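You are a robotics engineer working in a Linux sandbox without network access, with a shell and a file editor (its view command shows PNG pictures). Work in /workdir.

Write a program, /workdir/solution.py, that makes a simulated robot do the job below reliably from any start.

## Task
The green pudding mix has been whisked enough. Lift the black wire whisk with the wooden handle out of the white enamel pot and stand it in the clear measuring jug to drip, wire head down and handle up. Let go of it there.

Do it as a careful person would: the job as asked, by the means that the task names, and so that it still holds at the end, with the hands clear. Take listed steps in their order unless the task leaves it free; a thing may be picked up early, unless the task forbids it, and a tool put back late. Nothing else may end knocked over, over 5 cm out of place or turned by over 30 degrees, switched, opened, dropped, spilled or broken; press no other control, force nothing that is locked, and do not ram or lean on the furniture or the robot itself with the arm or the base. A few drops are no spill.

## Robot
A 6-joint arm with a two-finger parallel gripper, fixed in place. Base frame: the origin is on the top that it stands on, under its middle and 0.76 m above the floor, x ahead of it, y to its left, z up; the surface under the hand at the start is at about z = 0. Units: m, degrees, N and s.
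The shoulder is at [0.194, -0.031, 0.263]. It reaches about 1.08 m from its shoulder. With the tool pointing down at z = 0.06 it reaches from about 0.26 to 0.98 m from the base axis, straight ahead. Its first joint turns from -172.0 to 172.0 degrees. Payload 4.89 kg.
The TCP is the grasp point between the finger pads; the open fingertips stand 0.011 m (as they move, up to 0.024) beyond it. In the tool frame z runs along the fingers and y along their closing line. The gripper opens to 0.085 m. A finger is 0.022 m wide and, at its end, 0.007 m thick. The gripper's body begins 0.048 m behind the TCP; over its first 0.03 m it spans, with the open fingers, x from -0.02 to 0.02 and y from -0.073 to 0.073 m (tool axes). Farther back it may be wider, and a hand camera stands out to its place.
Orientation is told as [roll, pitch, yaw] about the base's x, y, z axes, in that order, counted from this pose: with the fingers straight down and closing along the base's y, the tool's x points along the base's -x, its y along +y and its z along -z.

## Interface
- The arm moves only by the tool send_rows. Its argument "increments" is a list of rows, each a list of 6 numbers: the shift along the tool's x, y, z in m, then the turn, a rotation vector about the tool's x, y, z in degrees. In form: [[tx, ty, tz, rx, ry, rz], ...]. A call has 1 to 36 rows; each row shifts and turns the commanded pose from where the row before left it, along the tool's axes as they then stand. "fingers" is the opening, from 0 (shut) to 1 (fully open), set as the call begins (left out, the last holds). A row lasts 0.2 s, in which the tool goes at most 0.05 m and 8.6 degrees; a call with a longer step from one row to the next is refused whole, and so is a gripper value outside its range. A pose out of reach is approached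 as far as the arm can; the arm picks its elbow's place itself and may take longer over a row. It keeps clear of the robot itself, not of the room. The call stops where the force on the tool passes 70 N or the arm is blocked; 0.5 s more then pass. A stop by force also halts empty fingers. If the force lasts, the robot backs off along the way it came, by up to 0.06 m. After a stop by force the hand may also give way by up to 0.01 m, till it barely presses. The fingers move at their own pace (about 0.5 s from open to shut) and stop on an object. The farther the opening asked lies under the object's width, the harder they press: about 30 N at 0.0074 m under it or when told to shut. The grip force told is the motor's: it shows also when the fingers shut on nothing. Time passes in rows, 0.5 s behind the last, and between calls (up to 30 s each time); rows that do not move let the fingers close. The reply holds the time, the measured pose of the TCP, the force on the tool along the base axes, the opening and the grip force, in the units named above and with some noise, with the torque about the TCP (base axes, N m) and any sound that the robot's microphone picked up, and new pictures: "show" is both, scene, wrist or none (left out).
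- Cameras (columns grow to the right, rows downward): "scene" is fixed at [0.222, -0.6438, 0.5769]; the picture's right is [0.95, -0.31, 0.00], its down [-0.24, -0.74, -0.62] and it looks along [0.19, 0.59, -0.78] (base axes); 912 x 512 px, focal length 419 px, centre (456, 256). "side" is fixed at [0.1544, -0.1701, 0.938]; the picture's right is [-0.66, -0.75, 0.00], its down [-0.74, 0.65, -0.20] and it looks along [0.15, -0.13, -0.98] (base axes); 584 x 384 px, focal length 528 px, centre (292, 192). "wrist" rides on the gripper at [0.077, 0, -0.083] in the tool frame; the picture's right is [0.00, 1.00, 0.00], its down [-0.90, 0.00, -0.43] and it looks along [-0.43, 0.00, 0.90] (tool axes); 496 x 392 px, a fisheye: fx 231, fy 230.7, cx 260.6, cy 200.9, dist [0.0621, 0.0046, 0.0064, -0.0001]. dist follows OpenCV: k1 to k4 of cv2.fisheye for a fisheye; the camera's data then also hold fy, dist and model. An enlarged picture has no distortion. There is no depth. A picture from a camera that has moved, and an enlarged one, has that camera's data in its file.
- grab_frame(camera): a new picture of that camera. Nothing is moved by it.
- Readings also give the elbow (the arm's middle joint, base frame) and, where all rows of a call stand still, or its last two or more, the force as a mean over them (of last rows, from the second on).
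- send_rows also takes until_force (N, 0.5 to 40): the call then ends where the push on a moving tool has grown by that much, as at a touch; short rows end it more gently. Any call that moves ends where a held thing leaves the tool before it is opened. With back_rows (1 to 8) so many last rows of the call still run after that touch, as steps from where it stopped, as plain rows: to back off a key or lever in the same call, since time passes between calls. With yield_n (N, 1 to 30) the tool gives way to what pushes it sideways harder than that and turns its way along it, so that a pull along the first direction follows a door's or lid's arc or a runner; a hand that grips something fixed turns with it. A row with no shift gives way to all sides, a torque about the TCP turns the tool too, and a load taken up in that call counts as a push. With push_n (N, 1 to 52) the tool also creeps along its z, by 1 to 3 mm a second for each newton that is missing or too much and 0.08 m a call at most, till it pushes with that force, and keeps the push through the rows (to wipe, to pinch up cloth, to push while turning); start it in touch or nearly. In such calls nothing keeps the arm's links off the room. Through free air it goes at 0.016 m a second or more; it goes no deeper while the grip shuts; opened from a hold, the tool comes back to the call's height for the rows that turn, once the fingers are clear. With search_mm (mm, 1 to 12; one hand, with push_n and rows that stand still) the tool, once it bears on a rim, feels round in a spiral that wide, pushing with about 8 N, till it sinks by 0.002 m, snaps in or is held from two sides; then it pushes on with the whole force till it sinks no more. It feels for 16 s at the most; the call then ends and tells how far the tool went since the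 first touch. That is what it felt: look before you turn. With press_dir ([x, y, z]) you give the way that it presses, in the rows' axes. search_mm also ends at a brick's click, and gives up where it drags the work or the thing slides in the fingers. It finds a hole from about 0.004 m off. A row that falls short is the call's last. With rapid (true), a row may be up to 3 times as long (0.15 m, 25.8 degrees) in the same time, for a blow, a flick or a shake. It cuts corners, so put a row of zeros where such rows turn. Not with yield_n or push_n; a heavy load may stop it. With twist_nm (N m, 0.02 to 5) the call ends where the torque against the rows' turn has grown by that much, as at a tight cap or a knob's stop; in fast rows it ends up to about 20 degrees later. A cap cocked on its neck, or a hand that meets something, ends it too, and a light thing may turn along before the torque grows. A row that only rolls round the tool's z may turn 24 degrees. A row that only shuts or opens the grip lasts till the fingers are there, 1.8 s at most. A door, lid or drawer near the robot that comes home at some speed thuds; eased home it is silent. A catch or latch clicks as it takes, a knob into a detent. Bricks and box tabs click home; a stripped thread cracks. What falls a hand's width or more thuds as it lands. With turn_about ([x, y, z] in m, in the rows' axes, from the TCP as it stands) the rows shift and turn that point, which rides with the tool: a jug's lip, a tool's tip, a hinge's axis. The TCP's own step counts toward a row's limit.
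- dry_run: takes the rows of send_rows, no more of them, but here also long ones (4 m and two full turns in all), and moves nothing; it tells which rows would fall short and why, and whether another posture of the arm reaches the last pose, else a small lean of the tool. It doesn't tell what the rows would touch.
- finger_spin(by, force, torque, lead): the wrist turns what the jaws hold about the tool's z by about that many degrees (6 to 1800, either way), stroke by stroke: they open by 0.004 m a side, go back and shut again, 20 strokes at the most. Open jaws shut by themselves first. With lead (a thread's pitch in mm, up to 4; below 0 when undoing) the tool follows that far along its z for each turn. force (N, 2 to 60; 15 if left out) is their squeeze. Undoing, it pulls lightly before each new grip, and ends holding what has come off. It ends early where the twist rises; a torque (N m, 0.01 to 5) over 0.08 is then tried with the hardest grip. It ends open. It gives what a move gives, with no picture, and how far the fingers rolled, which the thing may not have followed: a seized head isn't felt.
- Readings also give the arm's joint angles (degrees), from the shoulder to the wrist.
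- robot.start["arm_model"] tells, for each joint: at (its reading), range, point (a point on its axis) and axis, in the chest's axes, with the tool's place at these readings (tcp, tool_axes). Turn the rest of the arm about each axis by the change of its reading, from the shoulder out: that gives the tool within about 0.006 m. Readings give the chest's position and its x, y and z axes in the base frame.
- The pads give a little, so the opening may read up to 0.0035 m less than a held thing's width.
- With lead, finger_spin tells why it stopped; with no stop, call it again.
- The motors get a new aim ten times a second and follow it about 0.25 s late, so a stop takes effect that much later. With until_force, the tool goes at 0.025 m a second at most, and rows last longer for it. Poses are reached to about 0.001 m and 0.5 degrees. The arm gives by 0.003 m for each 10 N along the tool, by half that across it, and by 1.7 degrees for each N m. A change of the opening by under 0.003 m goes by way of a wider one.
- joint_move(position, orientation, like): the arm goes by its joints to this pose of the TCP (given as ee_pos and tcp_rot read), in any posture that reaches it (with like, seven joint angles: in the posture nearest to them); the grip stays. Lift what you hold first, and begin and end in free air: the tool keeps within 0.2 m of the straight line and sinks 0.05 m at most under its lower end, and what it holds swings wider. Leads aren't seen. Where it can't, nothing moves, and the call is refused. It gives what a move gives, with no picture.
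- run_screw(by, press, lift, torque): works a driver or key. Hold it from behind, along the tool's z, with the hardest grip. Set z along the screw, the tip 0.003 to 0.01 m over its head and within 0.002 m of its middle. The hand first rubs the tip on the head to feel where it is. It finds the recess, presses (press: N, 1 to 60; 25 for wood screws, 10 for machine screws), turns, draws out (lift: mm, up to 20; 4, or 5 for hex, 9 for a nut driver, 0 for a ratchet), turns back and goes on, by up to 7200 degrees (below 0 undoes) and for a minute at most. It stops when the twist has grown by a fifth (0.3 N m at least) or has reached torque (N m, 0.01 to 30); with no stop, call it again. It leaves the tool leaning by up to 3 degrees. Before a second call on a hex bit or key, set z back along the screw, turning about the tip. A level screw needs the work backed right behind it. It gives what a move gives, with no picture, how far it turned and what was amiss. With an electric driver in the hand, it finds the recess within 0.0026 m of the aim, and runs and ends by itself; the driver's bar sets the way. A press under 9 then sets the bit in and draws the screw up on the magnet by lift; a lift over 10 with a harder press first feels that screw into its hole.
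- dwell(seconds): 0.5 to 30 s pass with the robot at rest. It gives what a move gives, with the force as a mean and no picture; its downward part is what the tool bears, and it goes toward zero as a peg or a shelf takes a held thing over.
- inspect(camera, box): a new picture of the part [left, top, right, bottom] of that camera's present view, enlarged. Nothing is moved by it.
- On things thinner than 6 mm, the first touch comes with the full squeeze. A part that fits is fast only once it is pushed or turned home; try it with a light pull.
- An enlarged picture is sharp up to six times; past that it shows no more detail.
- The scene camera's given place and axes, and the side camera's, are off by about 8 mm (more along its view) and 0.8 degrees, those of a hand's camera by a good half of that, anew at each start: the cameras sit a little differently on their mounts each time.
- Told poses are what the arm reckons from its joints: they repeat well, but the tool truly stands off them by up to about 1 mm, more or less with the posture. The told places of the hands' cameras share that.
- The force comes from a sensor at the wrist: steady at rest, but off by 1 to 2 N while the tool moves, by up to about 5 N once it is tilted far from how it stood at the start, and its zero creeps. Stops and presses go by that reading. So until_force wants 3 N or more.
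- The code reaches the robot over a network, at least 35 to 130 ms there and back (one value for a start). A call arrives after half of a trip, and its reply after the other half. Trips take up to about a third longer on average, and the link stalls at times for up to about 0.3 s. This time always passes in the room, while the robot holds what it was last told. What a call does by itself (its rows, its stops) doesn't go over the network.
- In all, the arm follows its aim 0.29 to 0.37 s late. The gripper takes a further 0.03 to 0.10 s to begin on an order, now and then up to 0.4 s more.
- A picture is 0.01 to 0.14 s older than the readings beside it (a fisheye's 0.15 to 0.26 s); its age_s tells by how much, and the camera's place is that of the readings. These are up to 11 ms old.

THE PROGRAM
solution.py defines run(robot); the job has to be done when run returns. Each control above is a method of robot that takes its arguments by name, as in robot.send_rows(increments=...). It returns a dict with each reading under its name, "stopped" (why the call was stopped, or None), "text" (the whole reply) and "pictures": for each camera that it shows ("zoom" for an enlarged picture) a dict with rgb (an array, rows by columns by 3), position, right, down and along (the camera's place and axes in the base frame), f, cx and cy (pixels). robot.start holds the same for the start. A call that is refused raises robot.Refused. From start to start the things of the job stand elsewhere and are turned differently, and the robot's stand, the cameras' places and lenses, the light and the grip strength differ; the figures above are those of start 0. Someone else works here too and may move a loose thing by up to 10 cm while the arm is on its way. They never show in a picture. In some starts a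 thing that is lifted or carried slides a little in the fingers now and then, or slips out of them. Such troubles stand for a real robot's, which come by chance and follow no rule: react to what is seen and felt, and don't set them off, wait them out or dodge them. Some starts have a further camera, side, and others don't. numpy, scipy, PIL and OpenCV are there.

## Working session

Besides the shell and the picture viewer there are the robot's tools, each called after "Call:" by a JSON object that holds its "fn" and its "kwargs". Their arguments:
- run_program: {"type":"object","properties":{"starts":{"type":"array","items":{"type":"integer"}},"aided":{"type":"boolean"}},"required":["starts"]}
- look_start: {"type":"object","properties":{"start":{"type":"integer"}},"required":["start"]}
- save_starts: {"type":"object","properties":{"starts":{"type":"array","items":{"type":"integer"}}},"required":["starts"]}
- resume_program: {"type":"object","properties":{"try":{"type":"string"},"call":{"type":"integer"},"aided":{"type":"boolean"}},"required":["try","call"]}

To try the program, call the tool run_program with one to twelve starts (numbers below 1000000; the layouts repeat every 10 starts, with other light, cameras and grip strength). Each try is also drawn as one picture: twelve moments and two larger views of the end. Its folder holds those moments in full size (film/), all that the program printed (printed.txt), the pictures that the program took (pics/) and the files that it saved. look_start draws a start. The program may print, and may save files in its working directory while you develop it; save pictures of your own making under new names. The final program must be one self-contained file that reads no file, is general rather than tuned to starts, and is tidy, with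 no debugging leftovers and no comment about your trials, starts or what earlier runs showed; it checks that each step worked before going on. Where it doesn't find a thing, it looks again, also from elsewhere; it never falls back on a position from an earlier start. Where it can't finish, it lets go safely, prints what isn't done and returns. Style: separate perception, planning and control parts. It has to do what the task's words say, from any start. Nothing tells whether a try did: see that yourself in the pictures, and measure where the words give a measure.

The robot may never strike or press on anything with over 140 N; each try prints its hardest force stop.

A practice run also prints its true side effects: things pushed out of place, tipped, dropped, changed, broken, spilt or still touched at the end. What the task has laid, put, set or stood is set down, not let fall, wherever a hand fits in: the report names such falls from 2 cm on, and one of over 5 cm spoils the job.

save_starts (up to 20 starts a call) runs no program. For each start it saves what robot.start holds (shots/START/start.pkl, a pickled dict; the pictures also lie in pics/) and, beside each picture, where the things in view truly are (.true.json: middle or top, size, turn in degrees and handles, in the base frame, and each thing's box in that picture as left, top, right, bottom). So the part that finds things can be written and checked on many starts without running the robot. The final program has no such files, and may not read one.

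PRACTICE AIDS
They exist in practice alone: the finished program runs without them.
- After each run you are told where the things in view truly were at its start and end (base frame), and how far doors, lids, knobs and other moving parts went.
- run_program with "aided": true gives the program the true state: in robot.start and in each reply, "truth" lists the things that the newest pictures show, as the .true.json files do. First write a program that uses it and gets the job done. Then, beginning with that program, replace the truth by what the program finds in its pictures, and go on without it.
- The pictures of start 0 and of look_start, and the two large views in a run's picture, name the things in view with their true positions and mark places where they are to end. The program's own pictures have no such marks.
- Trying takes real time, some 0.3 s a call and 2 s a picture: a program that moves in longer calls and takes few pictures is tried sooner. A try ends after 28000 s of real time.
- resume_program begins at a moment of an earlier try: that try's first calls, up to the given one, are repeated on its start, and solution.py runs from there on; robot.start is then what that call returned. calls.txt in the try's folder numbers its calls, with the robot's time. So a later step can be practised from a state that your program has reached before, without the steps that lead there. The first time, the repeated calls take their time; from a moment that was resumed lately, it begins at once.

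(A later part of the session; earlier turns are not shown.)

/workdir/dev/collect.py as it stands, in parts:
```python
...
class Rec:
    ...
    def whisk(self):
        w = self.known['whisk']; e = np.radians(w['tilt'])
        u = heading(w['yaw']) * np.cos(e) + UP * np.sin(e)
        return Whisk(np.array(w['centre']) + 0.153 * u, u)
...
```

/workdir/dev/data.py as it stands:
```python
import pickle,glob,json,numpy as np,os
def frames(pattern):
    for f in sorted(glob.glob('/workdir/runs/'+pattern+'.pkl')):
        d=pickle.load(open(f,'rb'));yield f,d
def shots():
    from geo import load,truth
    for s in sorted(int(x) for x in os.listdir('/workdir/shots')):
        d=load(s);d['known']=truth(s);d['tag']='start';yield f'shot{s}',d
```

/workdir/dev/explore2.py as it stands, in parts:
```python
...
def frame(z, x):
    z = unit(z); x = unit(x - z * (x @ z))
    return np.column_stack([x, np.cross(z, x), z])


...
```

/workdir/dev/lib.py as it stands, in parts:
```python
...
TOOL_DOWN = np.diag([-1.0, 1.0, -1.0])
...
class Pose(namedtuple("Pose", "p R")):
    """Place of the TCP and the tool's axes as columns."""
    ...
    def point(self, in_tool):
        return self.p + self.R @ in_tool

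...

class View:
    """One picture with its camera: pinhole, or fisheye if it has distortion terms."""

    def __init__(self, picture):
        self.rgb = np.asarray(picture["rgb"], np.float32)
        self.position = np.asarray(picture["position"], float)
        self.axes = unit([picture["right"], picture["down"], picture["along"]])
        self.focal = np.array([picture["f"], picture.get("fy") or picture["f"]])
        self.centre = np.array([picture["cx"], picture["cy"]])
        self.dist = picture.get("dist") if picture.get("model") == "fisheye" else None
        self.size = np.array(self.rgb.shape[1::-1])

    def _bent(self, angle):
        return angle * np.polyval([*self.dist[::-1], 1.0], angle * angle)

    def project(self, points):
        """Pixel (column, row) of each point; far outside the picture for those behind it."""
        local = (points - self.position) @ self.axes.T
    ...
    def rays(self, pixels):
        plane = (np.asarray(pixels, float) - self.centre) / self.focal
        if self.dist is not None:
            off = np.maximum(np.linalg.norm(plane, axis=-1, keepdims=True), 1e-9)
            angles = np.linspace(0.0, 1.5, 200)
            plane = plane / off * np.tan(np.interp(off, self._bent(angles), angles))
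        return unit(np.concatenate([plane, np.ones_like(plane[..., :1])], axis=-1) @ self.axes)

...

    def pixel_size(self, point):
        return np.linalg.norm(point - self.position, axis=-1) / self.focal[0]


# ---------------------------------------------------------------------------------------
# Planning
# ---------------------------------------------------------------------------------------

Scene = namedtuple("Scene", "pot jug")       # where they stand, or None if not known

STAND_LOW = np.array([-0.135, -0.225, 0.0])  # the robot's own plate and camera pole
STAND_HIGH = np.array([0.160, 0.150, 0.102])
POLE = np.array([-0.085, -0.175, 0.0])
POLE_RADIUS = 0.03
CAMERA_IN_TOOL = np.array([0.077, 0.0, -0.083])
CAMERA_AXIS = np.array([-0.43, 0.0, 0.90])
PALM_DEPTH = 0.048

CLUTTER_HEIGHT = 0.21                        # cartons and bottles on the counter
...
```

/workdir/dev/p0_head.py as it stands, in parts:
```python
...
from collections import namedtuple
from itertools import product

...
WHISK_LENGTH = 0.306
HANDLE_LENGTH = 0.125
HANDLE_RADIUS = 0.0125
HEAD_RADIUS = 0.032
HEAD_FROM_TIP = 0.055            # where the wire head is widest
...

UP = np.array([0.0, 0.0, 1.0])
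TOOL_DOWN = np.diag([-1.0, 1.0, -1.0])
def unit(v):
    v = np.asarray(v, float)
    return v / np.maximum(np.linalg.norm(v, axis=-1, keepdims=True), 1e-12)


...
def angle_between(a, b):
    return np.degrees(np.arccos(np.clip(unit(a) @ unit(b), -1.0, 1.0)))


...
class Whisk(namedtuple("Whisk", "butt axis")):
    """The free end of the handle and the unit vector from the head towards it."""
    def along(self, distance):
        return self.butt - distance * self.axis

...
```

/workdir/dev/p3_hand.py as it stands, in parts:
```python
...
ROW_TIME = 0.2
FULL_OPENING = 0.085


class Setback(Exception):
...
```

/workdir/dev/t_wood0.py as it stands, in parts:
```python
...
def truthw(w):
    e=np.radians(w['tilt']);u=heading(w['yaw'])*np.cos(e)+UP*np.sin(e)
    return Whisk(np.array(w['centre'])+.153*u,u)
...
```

View /tmp/a.png

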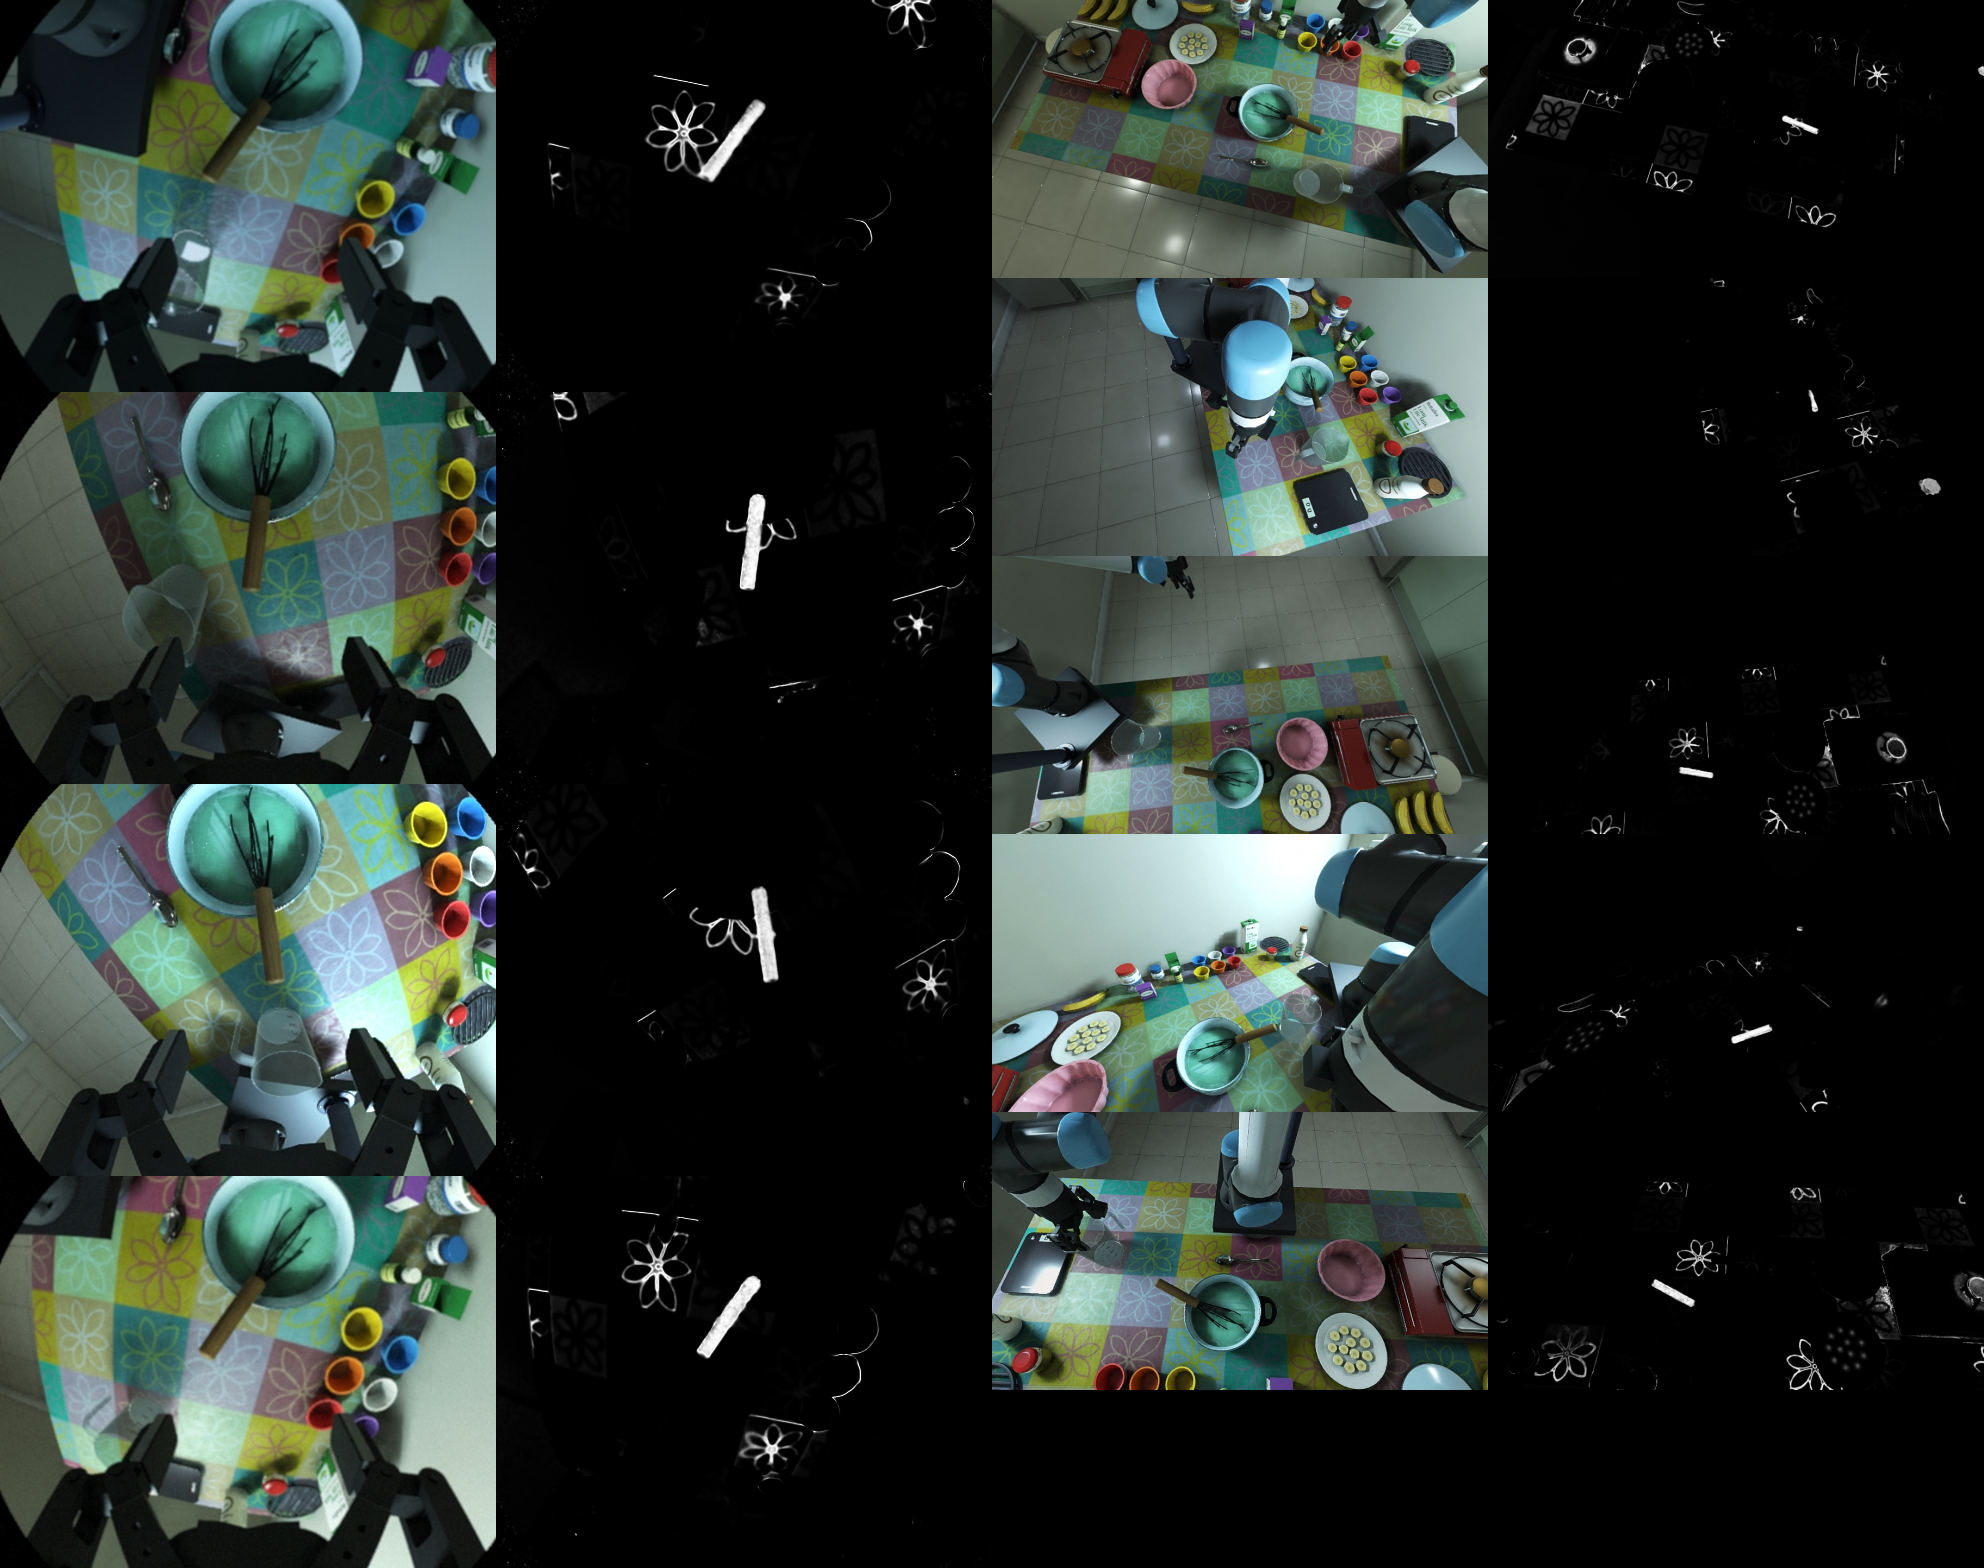

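```bash
cd /workdir/dev; python3 - <<'E'
s=open('p1_view.py').read()
s=s.replace('''    """One picture with its camera: pinhole, or fisheye if it has distortion terms."""

    def __init__(self, picture):
''','''    """One picture with its camera: pinhole, or fisheye if it has distortion terms.

    An enlarged picture takes its colour cast from the whole view that it is a part of.
    """

    def __init__(self, picture, whole=None):
''')
s=s.replace('''        self.size = np.array(self.rgb.shape[1::-1])
''','''        self.size = np.array(self.rgb.shape[1::-1])
        self.smooth = cv2.GaussianBlur(self.rgb, (0, 0), 0.8)
        self.value = self.smooth.max(axis=2)
        self.tint = np.log((self.smooth[..., ::2] + 2.0) / (self.smooth[..., 1:2] + 2.0))
        well_lit = (self.value > 25) & (self.value < 245)
        self.cast = whole.cast if whole else self.tint[well_lit].sum(axis=0) / (well_lit.sum() + 1)
''')
s=s.replace('''    def pixel_size(self, point):
        return np.linalg.norm(point - self.position, axis=-1) / self.focal[0]''','''    def pixel_size(self, point):
        return np.linalg.norm(point - self.position, axis=-1) / self.focal[0]

    def shows(self, pixels, margin=2.0):
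        return np.all((pixels > margin) & (pixels < self.size - margin), axis=-1)

    @staticmethod
    def sample(image, pixels):
        """The image's values at a two-dimensional array of pixels; zero outside it."""
        places = np.clip(pixels - 0.5, -9.0, 9999.0).astype(np.float32)
        return cv2.remap(image, places, None, cv2.INTER_LINEAR)

    @cached_property
    def wood(self):
        """How like the handle's wood each pixel's colour is, from 0 to 1."""
        off = (self.tint - 0.5 * self.cast - WOOD_TINT) / WOOD_SPREAD
        return np.exp(-0.5 * np.sum(off * off, axis=2)).astype(np.float32)
''')
open('p1_view.py','w').write(s)
s=open('p0_head.py').read()
s=s.replace("from itertools import product","from functools import cached_property\nfrom itertools import product")
open('p0_head.py','w').write(s)
s=open('p1_view.py').read()
s=s.replace("class View:","WOOD_TINT = np.array([0.21, -0.445])         # log(red / green), log(blue / green)\nWOOD_SPREAD = np.array([0.09, 0.16])\n\n\nclass View:")
open('p1_view.py','w').write(s)
E
cat > p1_whisk.py <<'E'


def wooden_bars(view):
    """The two ends and the half width, in pixels, of each long wood-coloured patch."""
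    depth = cv2.distanceTransform((view.wood > 0.25).astype(np.uint8), cv2.DIST_L2, 5)
    depth[view.value < 15] = 0.0
    bars = []
    for _ in range(14):
        peak = np.unravel_index(depth.argmax(), depth.shape)
        half = depth[peak]
        if half < 2.2:
            break
        labels = ndimage.label(depth > 0.5 * half, np.ones((3, 3)))[0]
        core = labels == labels[peak]
        pixels = np.argwhere(core)[:, ::-1] + 0.5
        middle = pixels.mean(axis=0)
        direction = np.linalg.svd(pixels - middle, full_matrices=False)[2][0]
        spread = (pixels - middle) @ direction
        reach = np.array([spread.min() - 0.5 * half, spread.max() + 0.5 * half])
        if np.ptp(reach) > 2.8 * half:
            bars.append((middle + reach[:, None] * direction, np.percentile(depth[core], 92)))
        depth[ndimage.maximum_filter(core, size=2 * int(half) + 1)] = 0.0
    return bars


def resting_whisks(view, ends, half):
    """For either end as the butt, the whisk that fits a bar and has its head resting low."""
    middle = ends.mean(axis=0)
    sideways = unit((ends[1] - ends[0])[::-1] * [1, -1]) * half
    width = np.linalg.norm(np.diff(view.rays([middle - sideways, middle + sideways]), axis=0))
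    by_width = 2 * HANDLE_RADIUS / width
    distance = np.tile(by_width * np.linspace(0.6, 1.5, 180), 2)[:, None]
    for to_butt, to_neck in (view.rays(ends), view.rays(ends[::-1])):
        span = np.linalg.norm(to_butt - to_neck) * distance
        slope = 0.5 * np.sqrt(np.maximum(HANDLE_LENGTH ** 2 - span ** 2, 0.0))
        slope[len(slope) // 2:] *= -1
        butts = view.position + (distance + slope) * to_butt
        axes = unit(butts - view.position - (distance - slope) * to_neck)
        heads = butts - (WHISK_LENGTH - HEAD_FROM_TIP) * axes
        misfit = ((np.log(distance[:, 0] / by_width) / (0.06 + 0.5 / half)) ** 2
                  + (np.maximum(span[:, 0] - HANDLE_LENGTH, 0.0) / 0.006) ** 2
                  + np.minimum(((heads[:, 2] - 0.04) / 0.02) ** 2, 4.0 + 9.0 * (heads[:, 2] < 0.04)
                               + (heads[:, 2] / 0.12) ** 2)
                  + (np.minimum(butts[:, 2] - HANDLE_RADIUS, 0.0) / 0.015) ** 2)
        best = misfit.argmin()
        if misfit[best] < 9.0:
            yield Whisk(butts[best], axes[best])


def wire_evidence(view, whisk):
    """How much of the way from the handle to the head is crossed by thin black lines."""
    distances = np.linspace(HANDLE_LENGTH + 0.015, WHISK_LENGTH - HEAD_FROM_TIP, 24)
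    centres = whisk.along(distances[:, None])
    sideways = unit(np.cross(whisk.axis, centres - view.position))
    radii = np.linspace(0.012, HEAD_RADIUS, len(centres))[:, None, None]
    across = np.linspace(-1.0, 1.0, 61)[:, None]
    pixels = view.project(centres[:, None] + radii * across * sideways[:, None])
    value = view.sample(view.rgb.max(axis=2), pixels) + 6.0
    darkness = 1.0 - value / ndimage.grey_closing(value, size=(1, 25))
    return np.mean(darkness.max(axis=1) * view.shows(pixels).all(axis=1))


def handle_outline(whisk, eye):
    """Points on the handle's outline as seen from the eye, and the outward direction at each."""
    to_eye = eye - whisk.butt
    height = to_eye @ whisk.axis
    near = to_eye - height * whisk.axis
    cosine = min(HANDLE_RADIUS / np.linalg.norm(near), 0.9)
    near = unit(near)
    side = np.cross(whisk.axis, near)
    spine = whisk.along(np.linspace(0.008, HANDLE_LENGTH - 0.008, 20)[:, None])
    points, outward = [], []
    for sign in (1.0, -1.0):
        radial = cosine * near + sign * np.sqrt(1.0 - cosine ** 2) * side
        points.append(spine + HANDLE_RADIUS * radial)
        outward.append(np.tile(radial, (len(spine), 1)))
    arc = np.linspace(-0.5, 0.5, 7)[:, None]
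    for distance, sign in ((0.0, 1.0), (HANDLE_LENGTH, -1.0)):
        facing = sign * (height + distance) > 0.0
        radial = np.cos(arc) * (-near if facing else near) + np.sin(arc) * side
        points.append(whisk.along(distance) + HANDLE_END_RADIUS * radial)
        view_ray = unit(whisk.along(distance) - eye)
        outward.append(np.tile(sign * (whisk.axis - (whisk.axis @ view_ray) * view_ray), (len(arc), 1)))
    return np.vstack(points), unit(np.vstack(outward))


def find_edges(view, whisk, reach):
    """Where the wood ends, within reach of each outline point: pixel, normal and weight."""
    points, outward = handle_outline(whisk, view.position)
    pixels = view.project(points)
    normals = unit(view.project(points + 0.001 * outward) - pixels)
    limit = np.maximum(reach / view.pixel_size(points), 2.0)[:, None]
    steps = np.arange(-2 * int(limit.max() + 6), 2 * int(limit.max() + 6) + 1) / 2.0
    lines = pixels[:, None] + steps[:, None] * normals[:, None]
    change = np.linalg.norm(np.gradient(view.sample(view.smooth, lines), axis=1), axis=2)
    wood = ndimage.uniform_filter1d(view.sample(view.wood, lines), 5, axis=1)
    ending = np.clip(np.roll(wood, 6, axis=1) - 0.8 * np.roll(wood, -6, axis=1), 0.0, 0.5) * 2.0
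    is_peak = change >= ndimage.maximum_filter1d(change, 3, axis=1)
    usable = is_peak & (np.abs(steps) <= limit) & view.shows(lines, margin=5.0)
    merit = usable * ending * change / (change + 2.0) * (1.0 - 0.3 * np.abs(steps) / limit)
    rows, best = np.arange(len(points)), np.clip(merit.argmax(axis=1), 1, len(steps) - 2)
    before, at, after = (change[rows, best + shift] for shift in (-1, 0, 1))
    offset = steps[best] + np.clip(0.25 * (after - before) / (2 * at - before - after + 1e-6), -0.5, 0.5)
    return pixels + offset[:, None] * normals, normals, merit[rows, best]


def fit_handle(views, guess, reaches=(0.012, 0.006, 0.003, 0.002)):
    """The whisk near the guess whose handle fits the edges, and the share of edges that agree."""
    tangents = np.linalg.svd(guess.axis[None])[2][1:]

    def varied(x):
        axis = unit(guess.axis + x[3:] @ tangents)
        return Whisk(guess.along(0.06) + x[:3] + 0.06 * axis, axis)

    def errors(x, edges):
        return np.concatenate([
            np.sum((view.project(handle_outline(varied(x), view.position)[0]) - pixels) * normals, axis=1)
            for view, (pixels, normals, _) in zip(views, edges)])

    x = np.zeros(5)
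    for reach in reaches:
        edges = [find_edges(view, varied(x), reach) for view in views]
        weights = np.concatenate([weight for _, _, weight in edges])
        x = optimize.least_squares(
            lambda x: np.r_[errors(x, edges) * weights, x[:3] / 0.05, x[3:] / 0.5], x, x_scale=0.01,
            loss="soft_l1" if reach > 0.004 else "cauchy", f_scale=0.4, max_nfev=25).x
    return varied(x), np.mean((np.abs(errors(x, edges)) < 1.2) & (weights > 0.15))


def sight_whisks(view):
    """(score, whisk) for what looks like the whisk at rest in a view, the best first."""
    found = []
    for ends, half in wooden_bars(view):
        for guess in resting_whisks(view, ends, half):
            wires = wire_evidence(view, guess)
            agreement = fit_handle([view], guess, (0.008, 0.004))[1]
            found.append((agreement * min(wires / 0.5, 1.0), guess, agreement, wires))
    return sorted(found, key=lambda sighting: -sighting[0])
E
sed -i 's/^HANDLE_RADIUS = 0.0125/HANDLE_RADIUS = 0.0125\nHANDLE_END_RADIUS = 0.0115/' p0_head.py
cat > mk.sh <<'E'
cd /workdir/dev
cat p0_head.py p1_view.py p1_whisk.py p1_jug.py p2_plan.py > lib.py
E
touch p1_jug.py; sh mk.sh
cat > t_cal.py <<'E'
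import lib
from lib import *
from data import *
from t_wood0 import truthw
for s in(20,21,24,27,29,38):
    V=[];
    for t in('vwhisk','pre','at'):
        for f,d in frames(f'004*{s}/*{t}_wrist'): V.append(View(d['pictures']['wrist']));w=truthw(d['known']['whisk'])
    lib.HANDLE_LENGTH=.125;lib.HANDLE_RADIUS=.0125;lib.HANDLE_END_RADIUS=.0115
    V=V[1:]
    fit,ag=fit_handle(V,w)
    for it in range(4):
        edges=[find_edges(v,fit,.005) for v in V];wt=np.concatenate([e[2] for e in edges])
        def var(x):
            lib.HANDLE_LENGTH=x[6];lib.HANDLE_RADIUS=x[7];lib.HANDLE_END_RADIUS=x[7]-.001
            return Whisk(x[:3],unit(x[3:6]))
        def res(x):
            W=var(x)
            return np.r_[wt*np.concatenate([((v.project(handle_outline(W,v.position)[0])-e[0])*e[1]).sum(1) for v,e in zip(V,edges)]),np.linalg.norm(x[3:6])-1]
        r=optimize.least_squares(res,np.r_[fit.butt,fit.axis,lib.HANDLE_LENGTH,lib.HANDLE_RADIUS],loss='cauchy',f_scale=.4,x_scale=.01);fit=var(r.x)
    print(s,'L %.4f r %.4f'%tuple(r.x[6:]),'butt err',(1e3*(fit.butt-w.butt)).round(1),'along %.1f'%(1e3*(fit.butt-w.butt)@w.axis),'elev %.1f'%fit.elevation,'ang %.1f'%angle_between(fit.axis,w.axis),ag,np.median(np.abs(r.fun)).round(2))
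E
python3 t_cal.py
```

```text
20 L 0.1392 r 0.0129 butt err [-0.6  4.4 -4.2] along -5.2 elev 28.2 ang 3.2 0.7407407407407407 0.17
21 L 0.1270 r 0.0123 butt err [ 0.6 -0.4  1.2] along 0.2 elev 26.2 ang 1.3 0.9537037037037037 0.22
24 L 0.1278 r 0.0126 butt err [-4.7 -0.6 -2.3] along 0.2 elev 24.7 ang 0.3 0.9351851851851852 0.15
27 L 0.1316 r 0.0126 butt err [ -8.8   3.2 -17.2] along -1.5 elev 24.3 ang 0.7 0.8148148148148148 0.33
29 L 0.1332 r 0.0128 butt err [-7.4 -3.5 -9.4] along -9.0 elev 26.4 ang 1.4 0.9444444444444444 0.23
38 L 0.1261 r 0.0122 butt err [1.2 2.1 3.9] along -0.1 elev 25.2 ang 0.7 0.8240740740740741 0.3
```

```bash
cd /workdir/dev; sed -i 's/^HANDLE_LENGTH = 0.125/HANDLE_LENGTH = 0.128/' p0_head.py; sh mk.sh
cat > t_cal2.py <<'E'
from lib import *
from data import *
from t_wood0 import truthw
ims=[]
for s in(20,21,24,27,29,38):
    for t in('vwhisk','pre','at'):
        for f,d in frames(f'004*{s}/*{t}_wrist'):
            v=View(d['pictures']['wrist']);w=truthw(d['known']['whisk'])
            fit,ag=fit_handle([v],w)
            print(s,t,w.butt.round(3),'cam-frame err butt',(1e3*v.axes@(fit.butt-w.butt)).round(1),'neck',(1e3*v.axes@(fit.along(.128)-w.along(.128))).round(1),'elev %.1f ang %.1f ag %.2f'%(fit.elevation,angle_between(fit.axis,w.axis),ag))
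            if s in(20,27):
                K=3;im=cv2.resize(v.rgb[...,::-1].astype(np.uint8),None,fx=K,fy=K,interpolation=cv2.INTER_CUBIC)
                px,n,wt=find_edges(v,fit,.003)
                for p,q,k in zip(v.project(handle_outline(fit,v.position)[0]),px,wt):
                    cv2.circle(im,tuple((p*K).astype(int)),1,(0,0,255),-1)
                    if k>.15: cv2.circle(im,tuple((q*K).astype(int)),1,(0,255,0),-1)
                ims.append(im[200:1150,600:920])
cv2.imwrite('/tmp/a.png',np.hstack(ims))
E
python3 t_cal2.py
```

```text
20 vwhisk [ 0.274 -0.204  0.148] cam-frame err butt [ -2.7 -11.   12.6] neck [ 0.8 -8.9  8.9] elev 22.9 ang 2.5 ag 0.98
20 pre [ 0.274 -0.204  0.148] cam-frame err butt [-2.5 -1.8  5. ] neck [-1.5 -3.1  3.3] elev 24.1 ang 1.0 ag 0.76
20 at [ 0.274 -0.204  0.148] cam-frame err butt [-2.2  0.2  0.3] neck [-1.7 -1.3 -1.7] elev 23.9 ang 1.2 ag 0.67
21 vwhisk [0.404 0.191 0.148] cam-frame err butt [-0.  -4.2 10.2] neck [ 1.  -4.  13.3] elev 26.4 ang 1.5 ag 0.98
21 pre [0.404 0.191 0.148] cam-frame err butt [0.1 0.5 3.4] neck [1.1 1.  4.2] elev 25.4 ang 0.6 ag 0.96
21 at [0.404 0.191 0.148] cam-frame err butt [0.7 1.  1. ] neck [1.4 1.4 1.8] elev 25.4 ang 0.5 ag 0.96
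24 vwhisk [ 0.145 -0.451  0.148] cam-frame err butt [ 4.8 -3.7 10.5] neck [ 5.  -3.7 11.3] elev 25.4 ang 0.4 ag 1.00
24 pre [ 0.145 -0.451  0.148] cam-frame err butt [3.9 2.3 5.4] neck [3.9 1.2 2.6] elev 23.7 ang 1.3 ag 1.00
24 at [ 0.145 -0.451  0.148] cam-frame err butt [ 3.9 -1.4  1.1] neck [3.9 0.5 5.7] elev 27.2 ang 2.2 ag 0.85
27 vwhisk [ 0.165 -0.431  0.148] cam-frame err butt [ 2.2  0.3 22.5] neck [ 3.1  0.4 23.2] elev 25.3 ang 0.5 ag 1.00
27 pre [ 0.165 -0.431  0.148] cam-frame err butt [ 2.6  5.4 16.4] neck [ 3.   4.3 13.4] elev 23.6 ang 1.4 ag 0.98
27 at [ 0.165 -0.431  0.148] cam-frame err butt [ 3.7 -0.3  8.8] neck [ 3.7  2.9 16.2] elev 28.5 ang 3.6 ag 0.98
29 vwhisk [0.279 0.331 0.148] cam-frame err butt [-7.8 -9.7 18. ] neck [-6.5 -9.2 12.8] elev 22.6 ang 2.4 ag 1.00
29 pre [0.279 0.331 0.148] cam-frame err butt [-6.7 -2.4 11. ] neck [-5.8 -3.8  9.3] elev 24.0 ang 1.1 ag 1.00
29 at [0.279 0.331 0.148] cam-frame err butt [-5.8 -0.4  6.3] neck [-5.8 -1.9  4.3] elev 23.9 ang 1.1 ag 0.87
38 vwhisk [0.371 0.225 0.148] cam-frame err butt [ 2.3 -1.9 -8.2] neck [ 2.  -1.6 -0.9] elev 28.2 ang 3.3 ag 0.96
38 pre [0.371 0.225 0.148] cam-frame err butt [-0.2 -0.1  5.9] neck [ 2.1 -2.6  1. ] elev 22.4 ang 2.6 ag 0.96
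38 at [0.371 0.225 0.148] cam-frame err butt [-0.5 -0.7 -1.9] neck [ 0.6 -0.8 -1.9] elev 24.9 ang 0.5 ag 0.85
```

View /tmp/a.png

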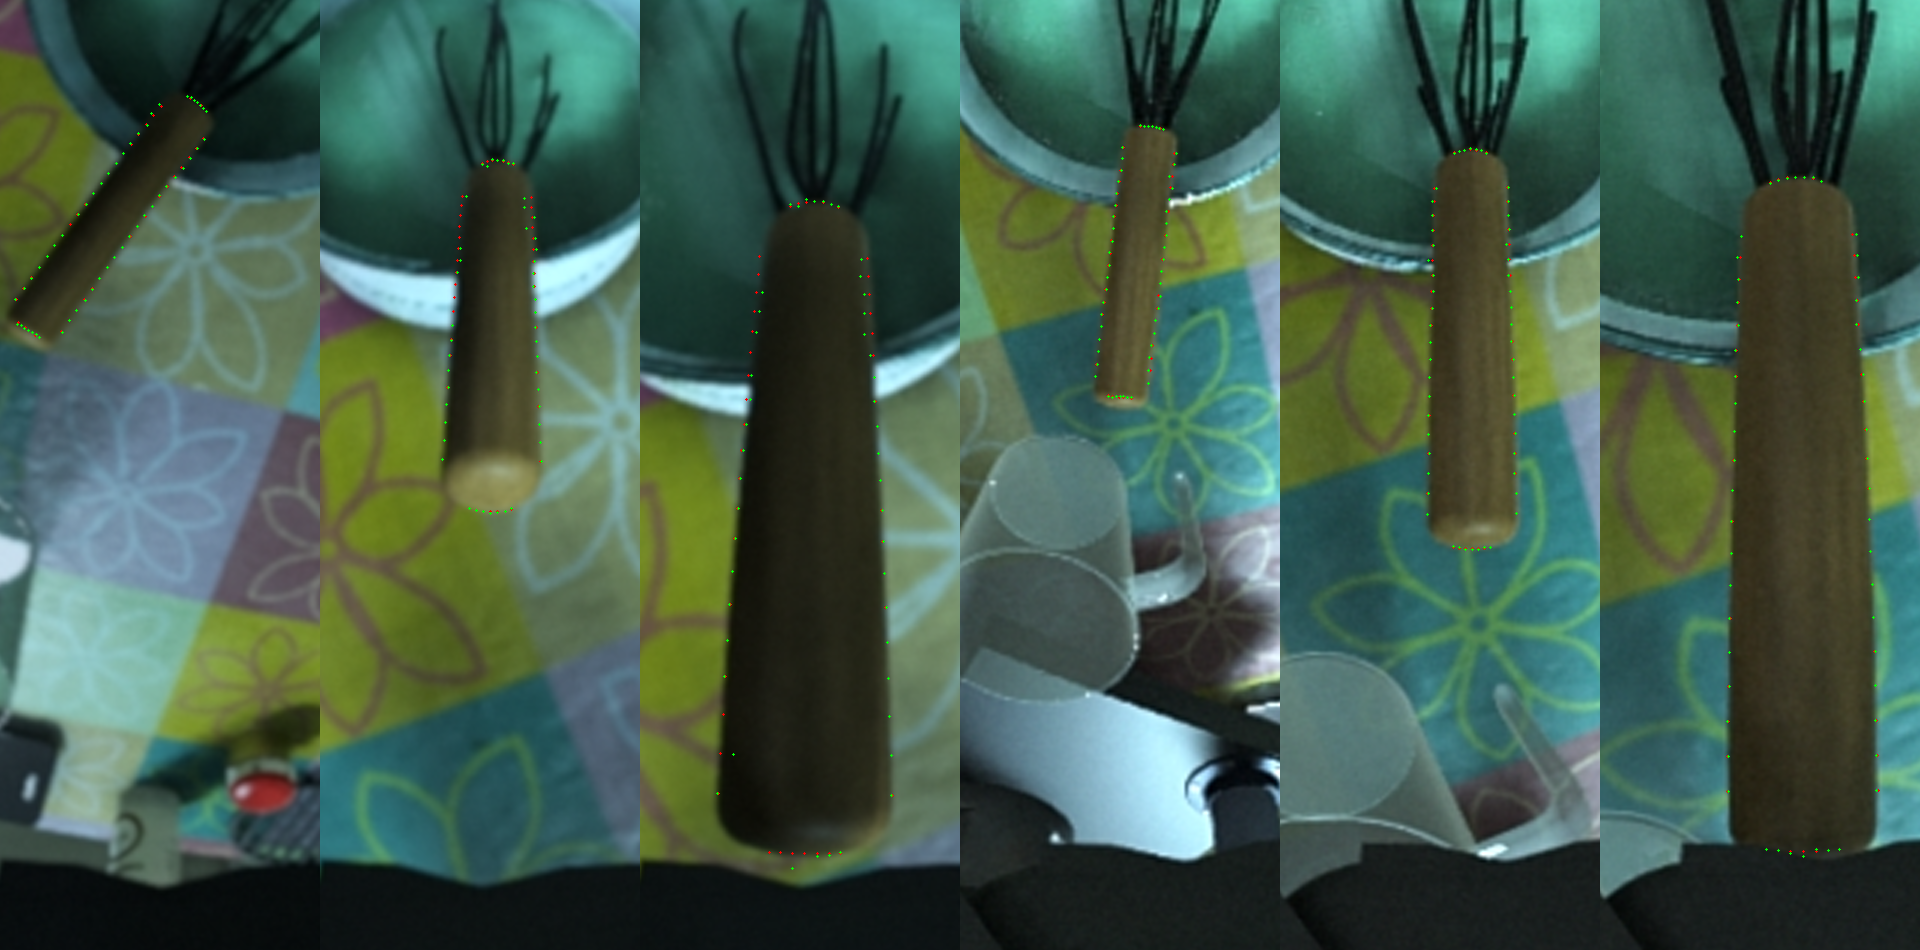

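```bash
cd /workdir/dev; cat > t_pad0.py <<'E'
from lib import *
from data import *
ims=[]
for f,d in shots():
    s=int(f[4:])
    if s not in (0,1,2,3,4,5,6,7): continue
    v=View(d['pictures']['wrist'])
    R=Rotation.from_euler('xyz',d['tcp_rot'],degrees=True).as_matrix()@TOOL_DOWN;P=Pose(np.array(d['ee_pos']),R)
    print(s,(R.T@(v.position-P.p)).round(4),(v.axes@R).round(3).tolist(),v.focal,v.centre,d['finger_gap'])
    K=3;im=cv2.resize((255*(v.rgb[...,::-1]/255)**.6).astype(np.uint8),None,fx=K,fy=K,interpolation=cv2.INTER_CUBIC)
    for sg in(1,-1):
        for x in(-.011,.011):
            for z in(-.026,.011):
                cv2.circle(im,tuple((v.project(P.point(np.array([x,sg*.0425,z])))*K).astype(int)),2,(0,0,255),-1)
    ims.append(im[660:1080,300:1260])
cv2.imwrite('/tmp/a.png',np.vstack([np.hstack(ims[i:i+2]) for i in(0,2,4,6)]))
E
python3 t_pad0.py
```

```text
0 [ 0.077   0.     -0.0831] [[0.0, 1.0, 0.001], [-0.903, 0.0, -0.43], [-0.43, -0.001, 0.903]] [231.  230.7] [260.6 200.9] 0.0853
1 [ 0.0766  0.     -0.0833] [[-0.002, 1.0, -0.001], [-0.903, -0.003, -0.429], [-0.429, 0.0, 0.903]] [231.  230.7] [260.6 200.9] 0.0853
2 [ 0.0771 -0.0001 -0.0835] [[0.0, 1.0, 0.0], [-0.903, 0.001, -0.43], [-0.43, -0.0, 0.903]] [231.  230.7] [260.6 200.9] 0.0851
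3 [ 0.077   0.0002 -0.0831] [[0.001, 1.0, -0.001], [-0.902, 0.0, -0.431], [-0.431, 0.001, 0.902]] [231.  230.7] [260.6 200.9] 0.0853
4 [ 0.0768  0.0004 -0.0835] [[-0.0, 1.0, 0.001], [-0.903, 0.0, -0.431], [-0.431, -0.001, 0.903]] [231.  230.7] [260.6 200.9] 0.0853
5 [ 0.0771  0.0002 -0.0833] [[-0.0, 1.0, -0.002], [-0.902, -0.001, -0.431], [-0.431, 0.001, 0.902]] [231.  230.7] [260.6 200.9] 0.0851
6 [ 0.0766 -0.0002 -0.0834] [[-0.001, 1.0, 0.001], [-0.903, -0.001, -0.431], [-0.431, -0.001, 0.903]] [231.  230.7] [260.6 200.9] 0.0853
7 [ 0.077   0.0004 -0.0834] [[0.001, 1.0, -0.0], [-0.902, 0.001, -0.431], [-0.431, 0.001, 0.902]] [231.  230.7] [260.6 200.9] 0.0853
```

View /tmp/a.png

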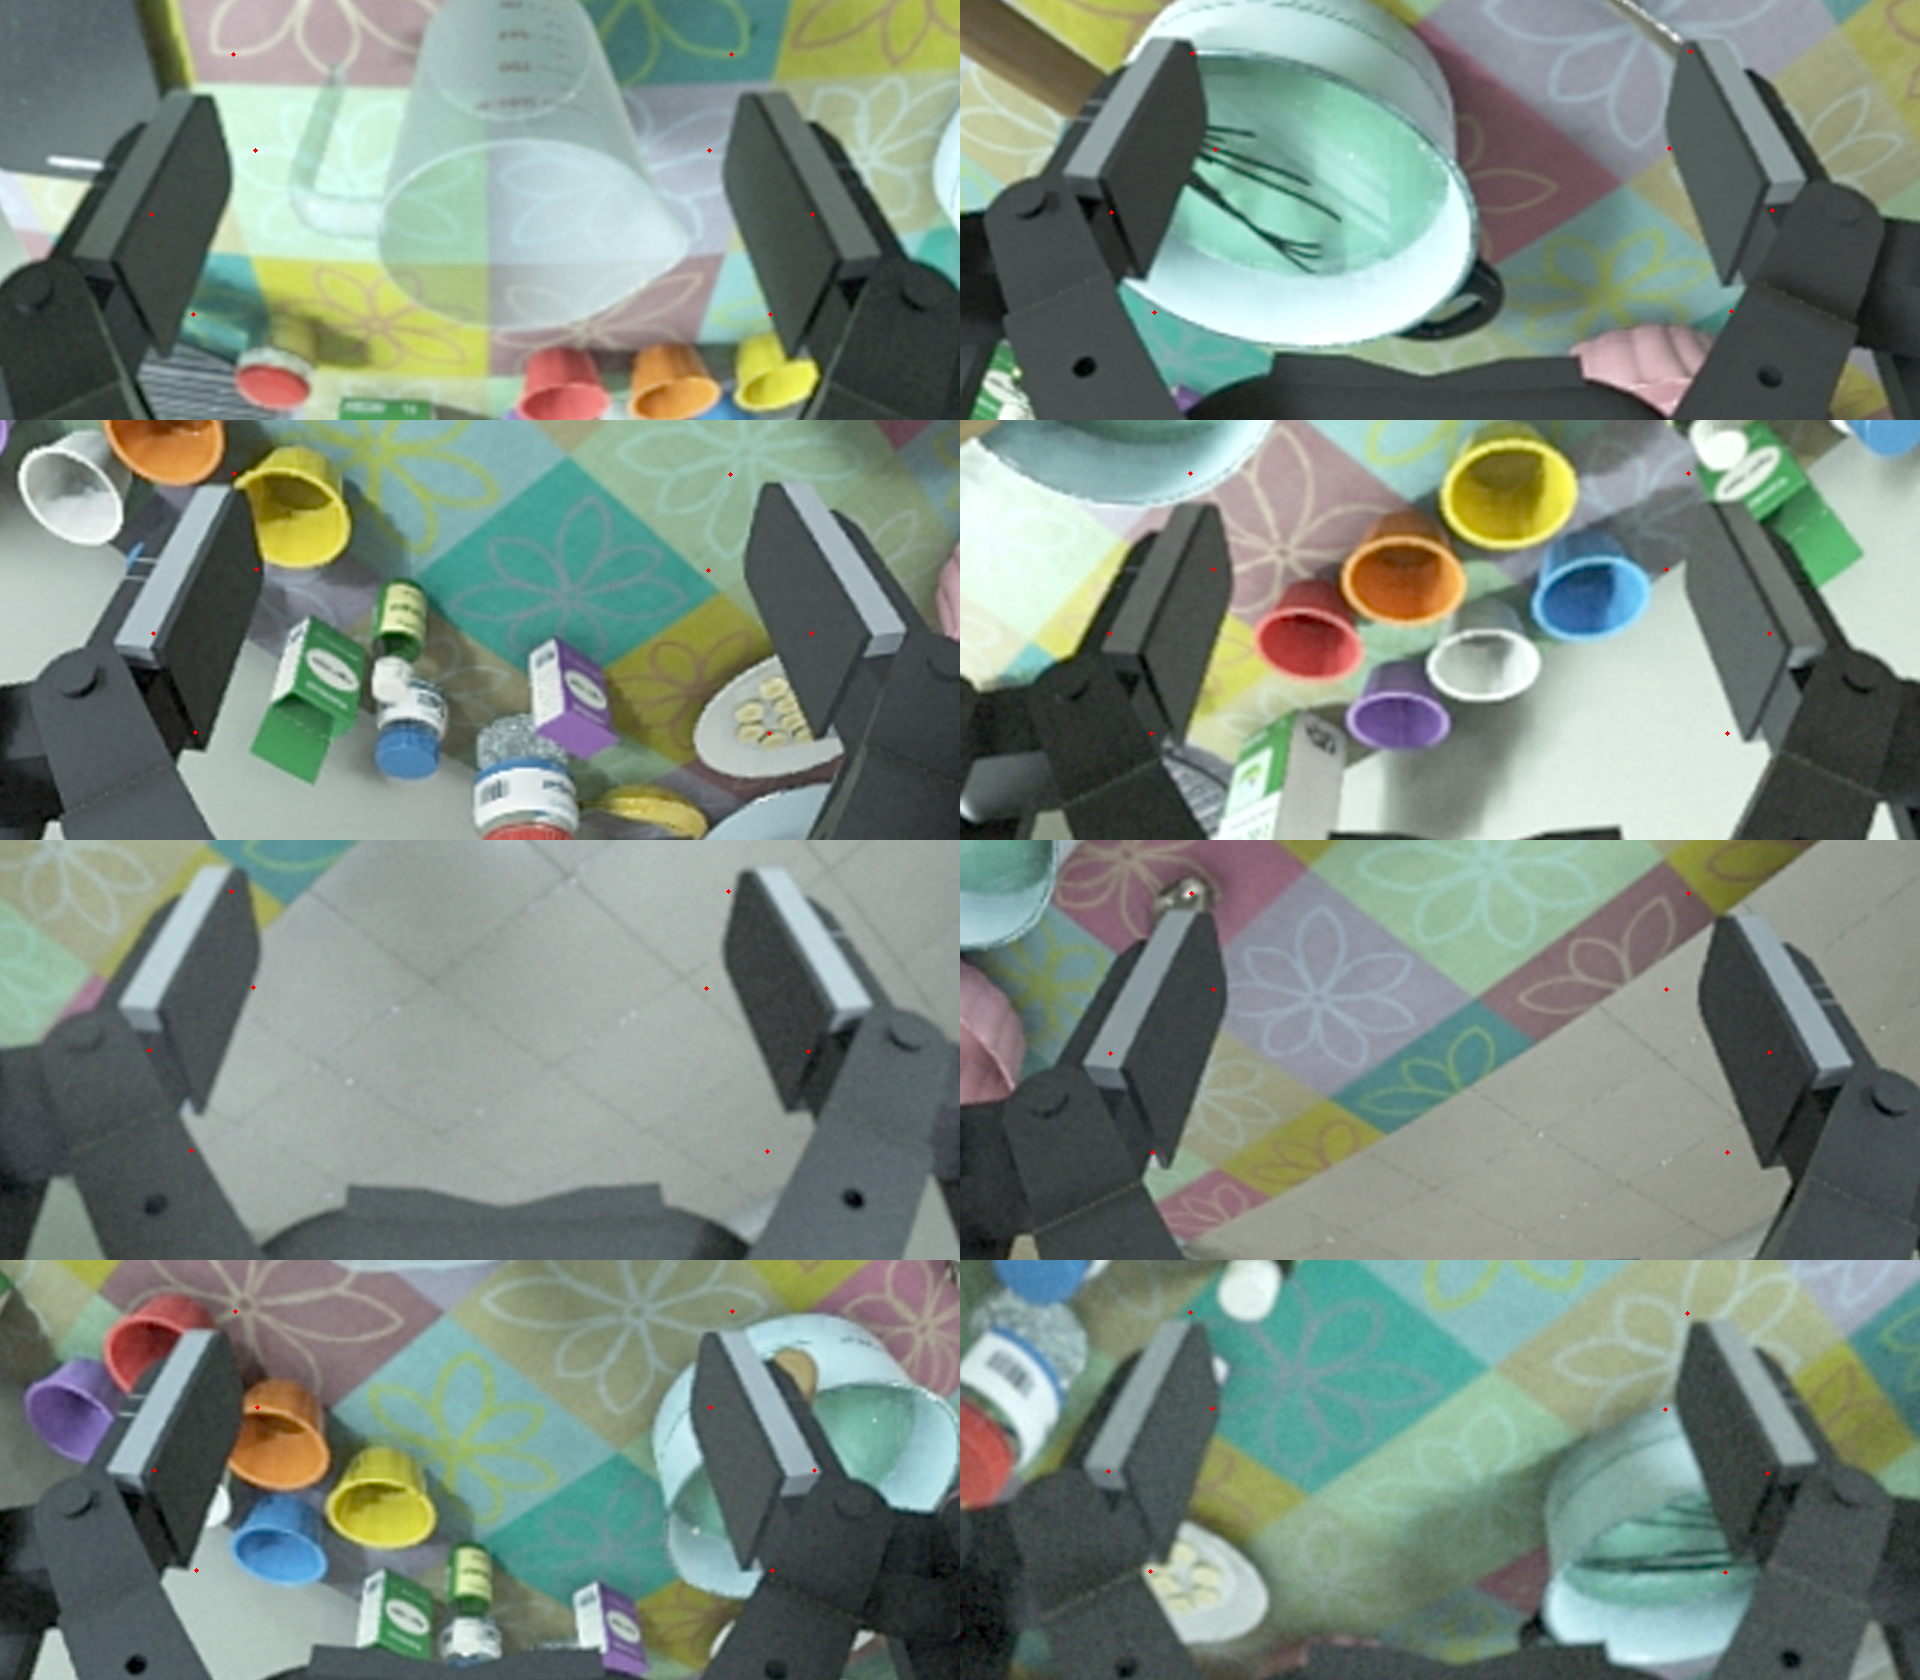

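```bash
cd /workdir/dev; cat > p1_mount.py <<'E'


def pad_outline():
    """Pairs of points just inside and just outside the open pads' outline, in the tool frame."""
    inner, outer, edge, tip = FULL_OPENING / 2, FULL_OPENING / 2 + 0.007, 0.011, 0.011
    stretches = [((-edge, inner, -0.020), (-edge, inner, tip - 0.002), (0, -1, 0), 10),
                 ((0.002 - edge, inner, tip), (edge - 0.002, inner, tip), (0, -1, 0), 8),
                 ((edge, inner + 0.001, tip), (edge, outer - 0.001, tip), (0.7, 0, 0.7), 5),
                 ((edge, outer, tip - 0.002), (edge, outer, 0.0), (0, 1, 0), 5)]
    pairs = np.vstack([np.linspace(a, b, count)[:, None] + np.outer([-0.0007, 0.0007], outward)
                       for a, b, outward, count in stretches])
    return np.vstack([pairs, pairs * [1, -1, 1]])


def mount_offset(sights):
    """How far the hand camera sits from its told place, along its own axes.

    The sights are (view, pose) with the fingers open; the pads serve as the known mark.
    """
    offset = np.zeros(3)
    for step, counts in ((0.0012, (11, 11, 9)), (0.0003, (5, 5, 7))):
        trials = offset + step * np.array(list(product(*(range(-n, n + 1) for n in counts)))) * [1, 1, 2]
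        merit = -0.01 * np.sum((trials / [0.005, 0.005, 0.01]) ** 2, axis=1)
        for view, pose in sights:
            points = pose.p + pad_outline().reshape(-1, 3) @ pose.R.T
            value = view.sample(view.value, view.project(points - (trials @ view.axes)[:, None])) + 10.0
            contrast = np.log(value[:, 1::2] / value[:, ::2])
            merit += np.mean(np.tanh(np.maximum(contrast, -0.6 * contrast) / 0.6), axis=1)
        offset = trials[merit.argmax()]
    return offset, merit.max()
E
python3 - <<'E'
s=open('/workdir/dev/p3_hand.py').read().replace("FULL_OPENING = 0.085\n","");open('/workdir/dev/p3_hand.py','w').write(s)
s=open('/workdir/dev/p0_head.py').read().replace("UP = np.array([0.0, 0.0, 1.0])","FULL_OPENING = 0.085\n\nUP = np.array([0.0, 0.0, 1.0])");open('/workdir/dev/p0_head.py','w').write(s)
E
cat > mk.sh <<'E'
cd /workdir/dev
cat p0_head.py p1_view.py p1_mount.py p1_whisk.py p1_jug.py p2_plan.py > lib.py
E
sh mk.sh
cat > t_pad1.py <<'E'
from lib import *
from data import *
import time
np.set_printoptions(suppress=True,linewidth=150)
def pose_of(v):
    C=unit([[0,1,0],[-.903,0,-.43],[-.43,0,.903]]);R=v.axes.T@C
    return Pose(v.position-R@np.array([.077,0,-.0833]),R)
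if __name__=='__main__':
  O=[];t=time.time();ims=[]
  for f,d in shots():
    v=View(d['pictures']['wrist']);P=pose_of(v);o,m=mount_offset([(v,P)]);O.append(np.r_[o*1e3,m])
    im=cv2.resize((255*(v.rgb[...,::-1]/255)**.6).astype(np.uint8),None,fx=2,fy=2,interpolation=cv2.INTER_CUBIC)
    for q in v.project(P.p+pad_outline().mean(1)@P.R.T-o@v.axes): cv2.circle(im,tuple((q*2).astype(int)),1,(0,0,255),-1)
    ims.append(np.hstack([im[440:700,260:440],im[440:700,600:780]]))
  cv2.imwrite('/tmp/a.png',np.vstack([np.hstack(ims[i:i+5]) for i in range(0,20,5)]))
  O=np.array(O);print(O.mean(0),O.std(0),O.min(0),O.max(0),time.time()-t)
  for s in(20,21,24,27,29,38):
    print(s,end=' ')
    for t in('start','vjug_wrist','vwhisk_wrist','pre_wrist'):
        for f,d in frames(f'004*{s}/*{t}'):
            v=View(d['pictures']['wrist']);o,m=mount_offset([(v,pose_of(v))]);print((o*1e3).round(1),round(m,2),end=' ')
    print()
E
python3 t_pad1.py
```

```text
[ 0.7275     -0.7575      1.245       0.60462464] [2.77794776 3.32173806 4.35442017 0.08592622] [-4.5        -7.2        -8.4         0.45131362] [6.9        5.4        9.6        0.86292327] 5.524972200393677
20 [1.8 1.5 5.4] 0.55 [1.8 0.9 5.4] 0.61 [1.8 1.2 5.4] 0.57 [1.8 0.9 6. ] 0.71 
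21 [-1.5 -2.4  3.6] 0.54 [-1.5 -2.1  3.6] 0.57 [-1.8 -2.7  4.2] 0.62 [-1.5 -2.4  4.2] 0.68 
24 [-3.9 -2.4  3.6] 0.69 [-4.2 -2.1  3. ] 0.55 [-4.2 -2.7  3.6] 0.62 [-4.2 -2.4  3.6] 0.67 
27 [-4.5 -3.6 -4.2] 0.61 [-4.5 -3.6 -4.2] 0.6 [-4.5 -3.9 -4.2] 0.57 [-4.5 -3.9 -4.2] 0.68 
29 [3.9 0.6 0.6] 0.63 [3.6 0.6 0. ] 0.45 [3.6 0.6 0.6] 0.62 [3.6 0.3 0.6] 0.68 
38 [-0.6  0.3  7.2] 0.58 [-0.6  0.6  7.2] 0.58 [-1.2 -0.3  7.2] 0.58 [-0.9  0.   7.8] 0.66 
```

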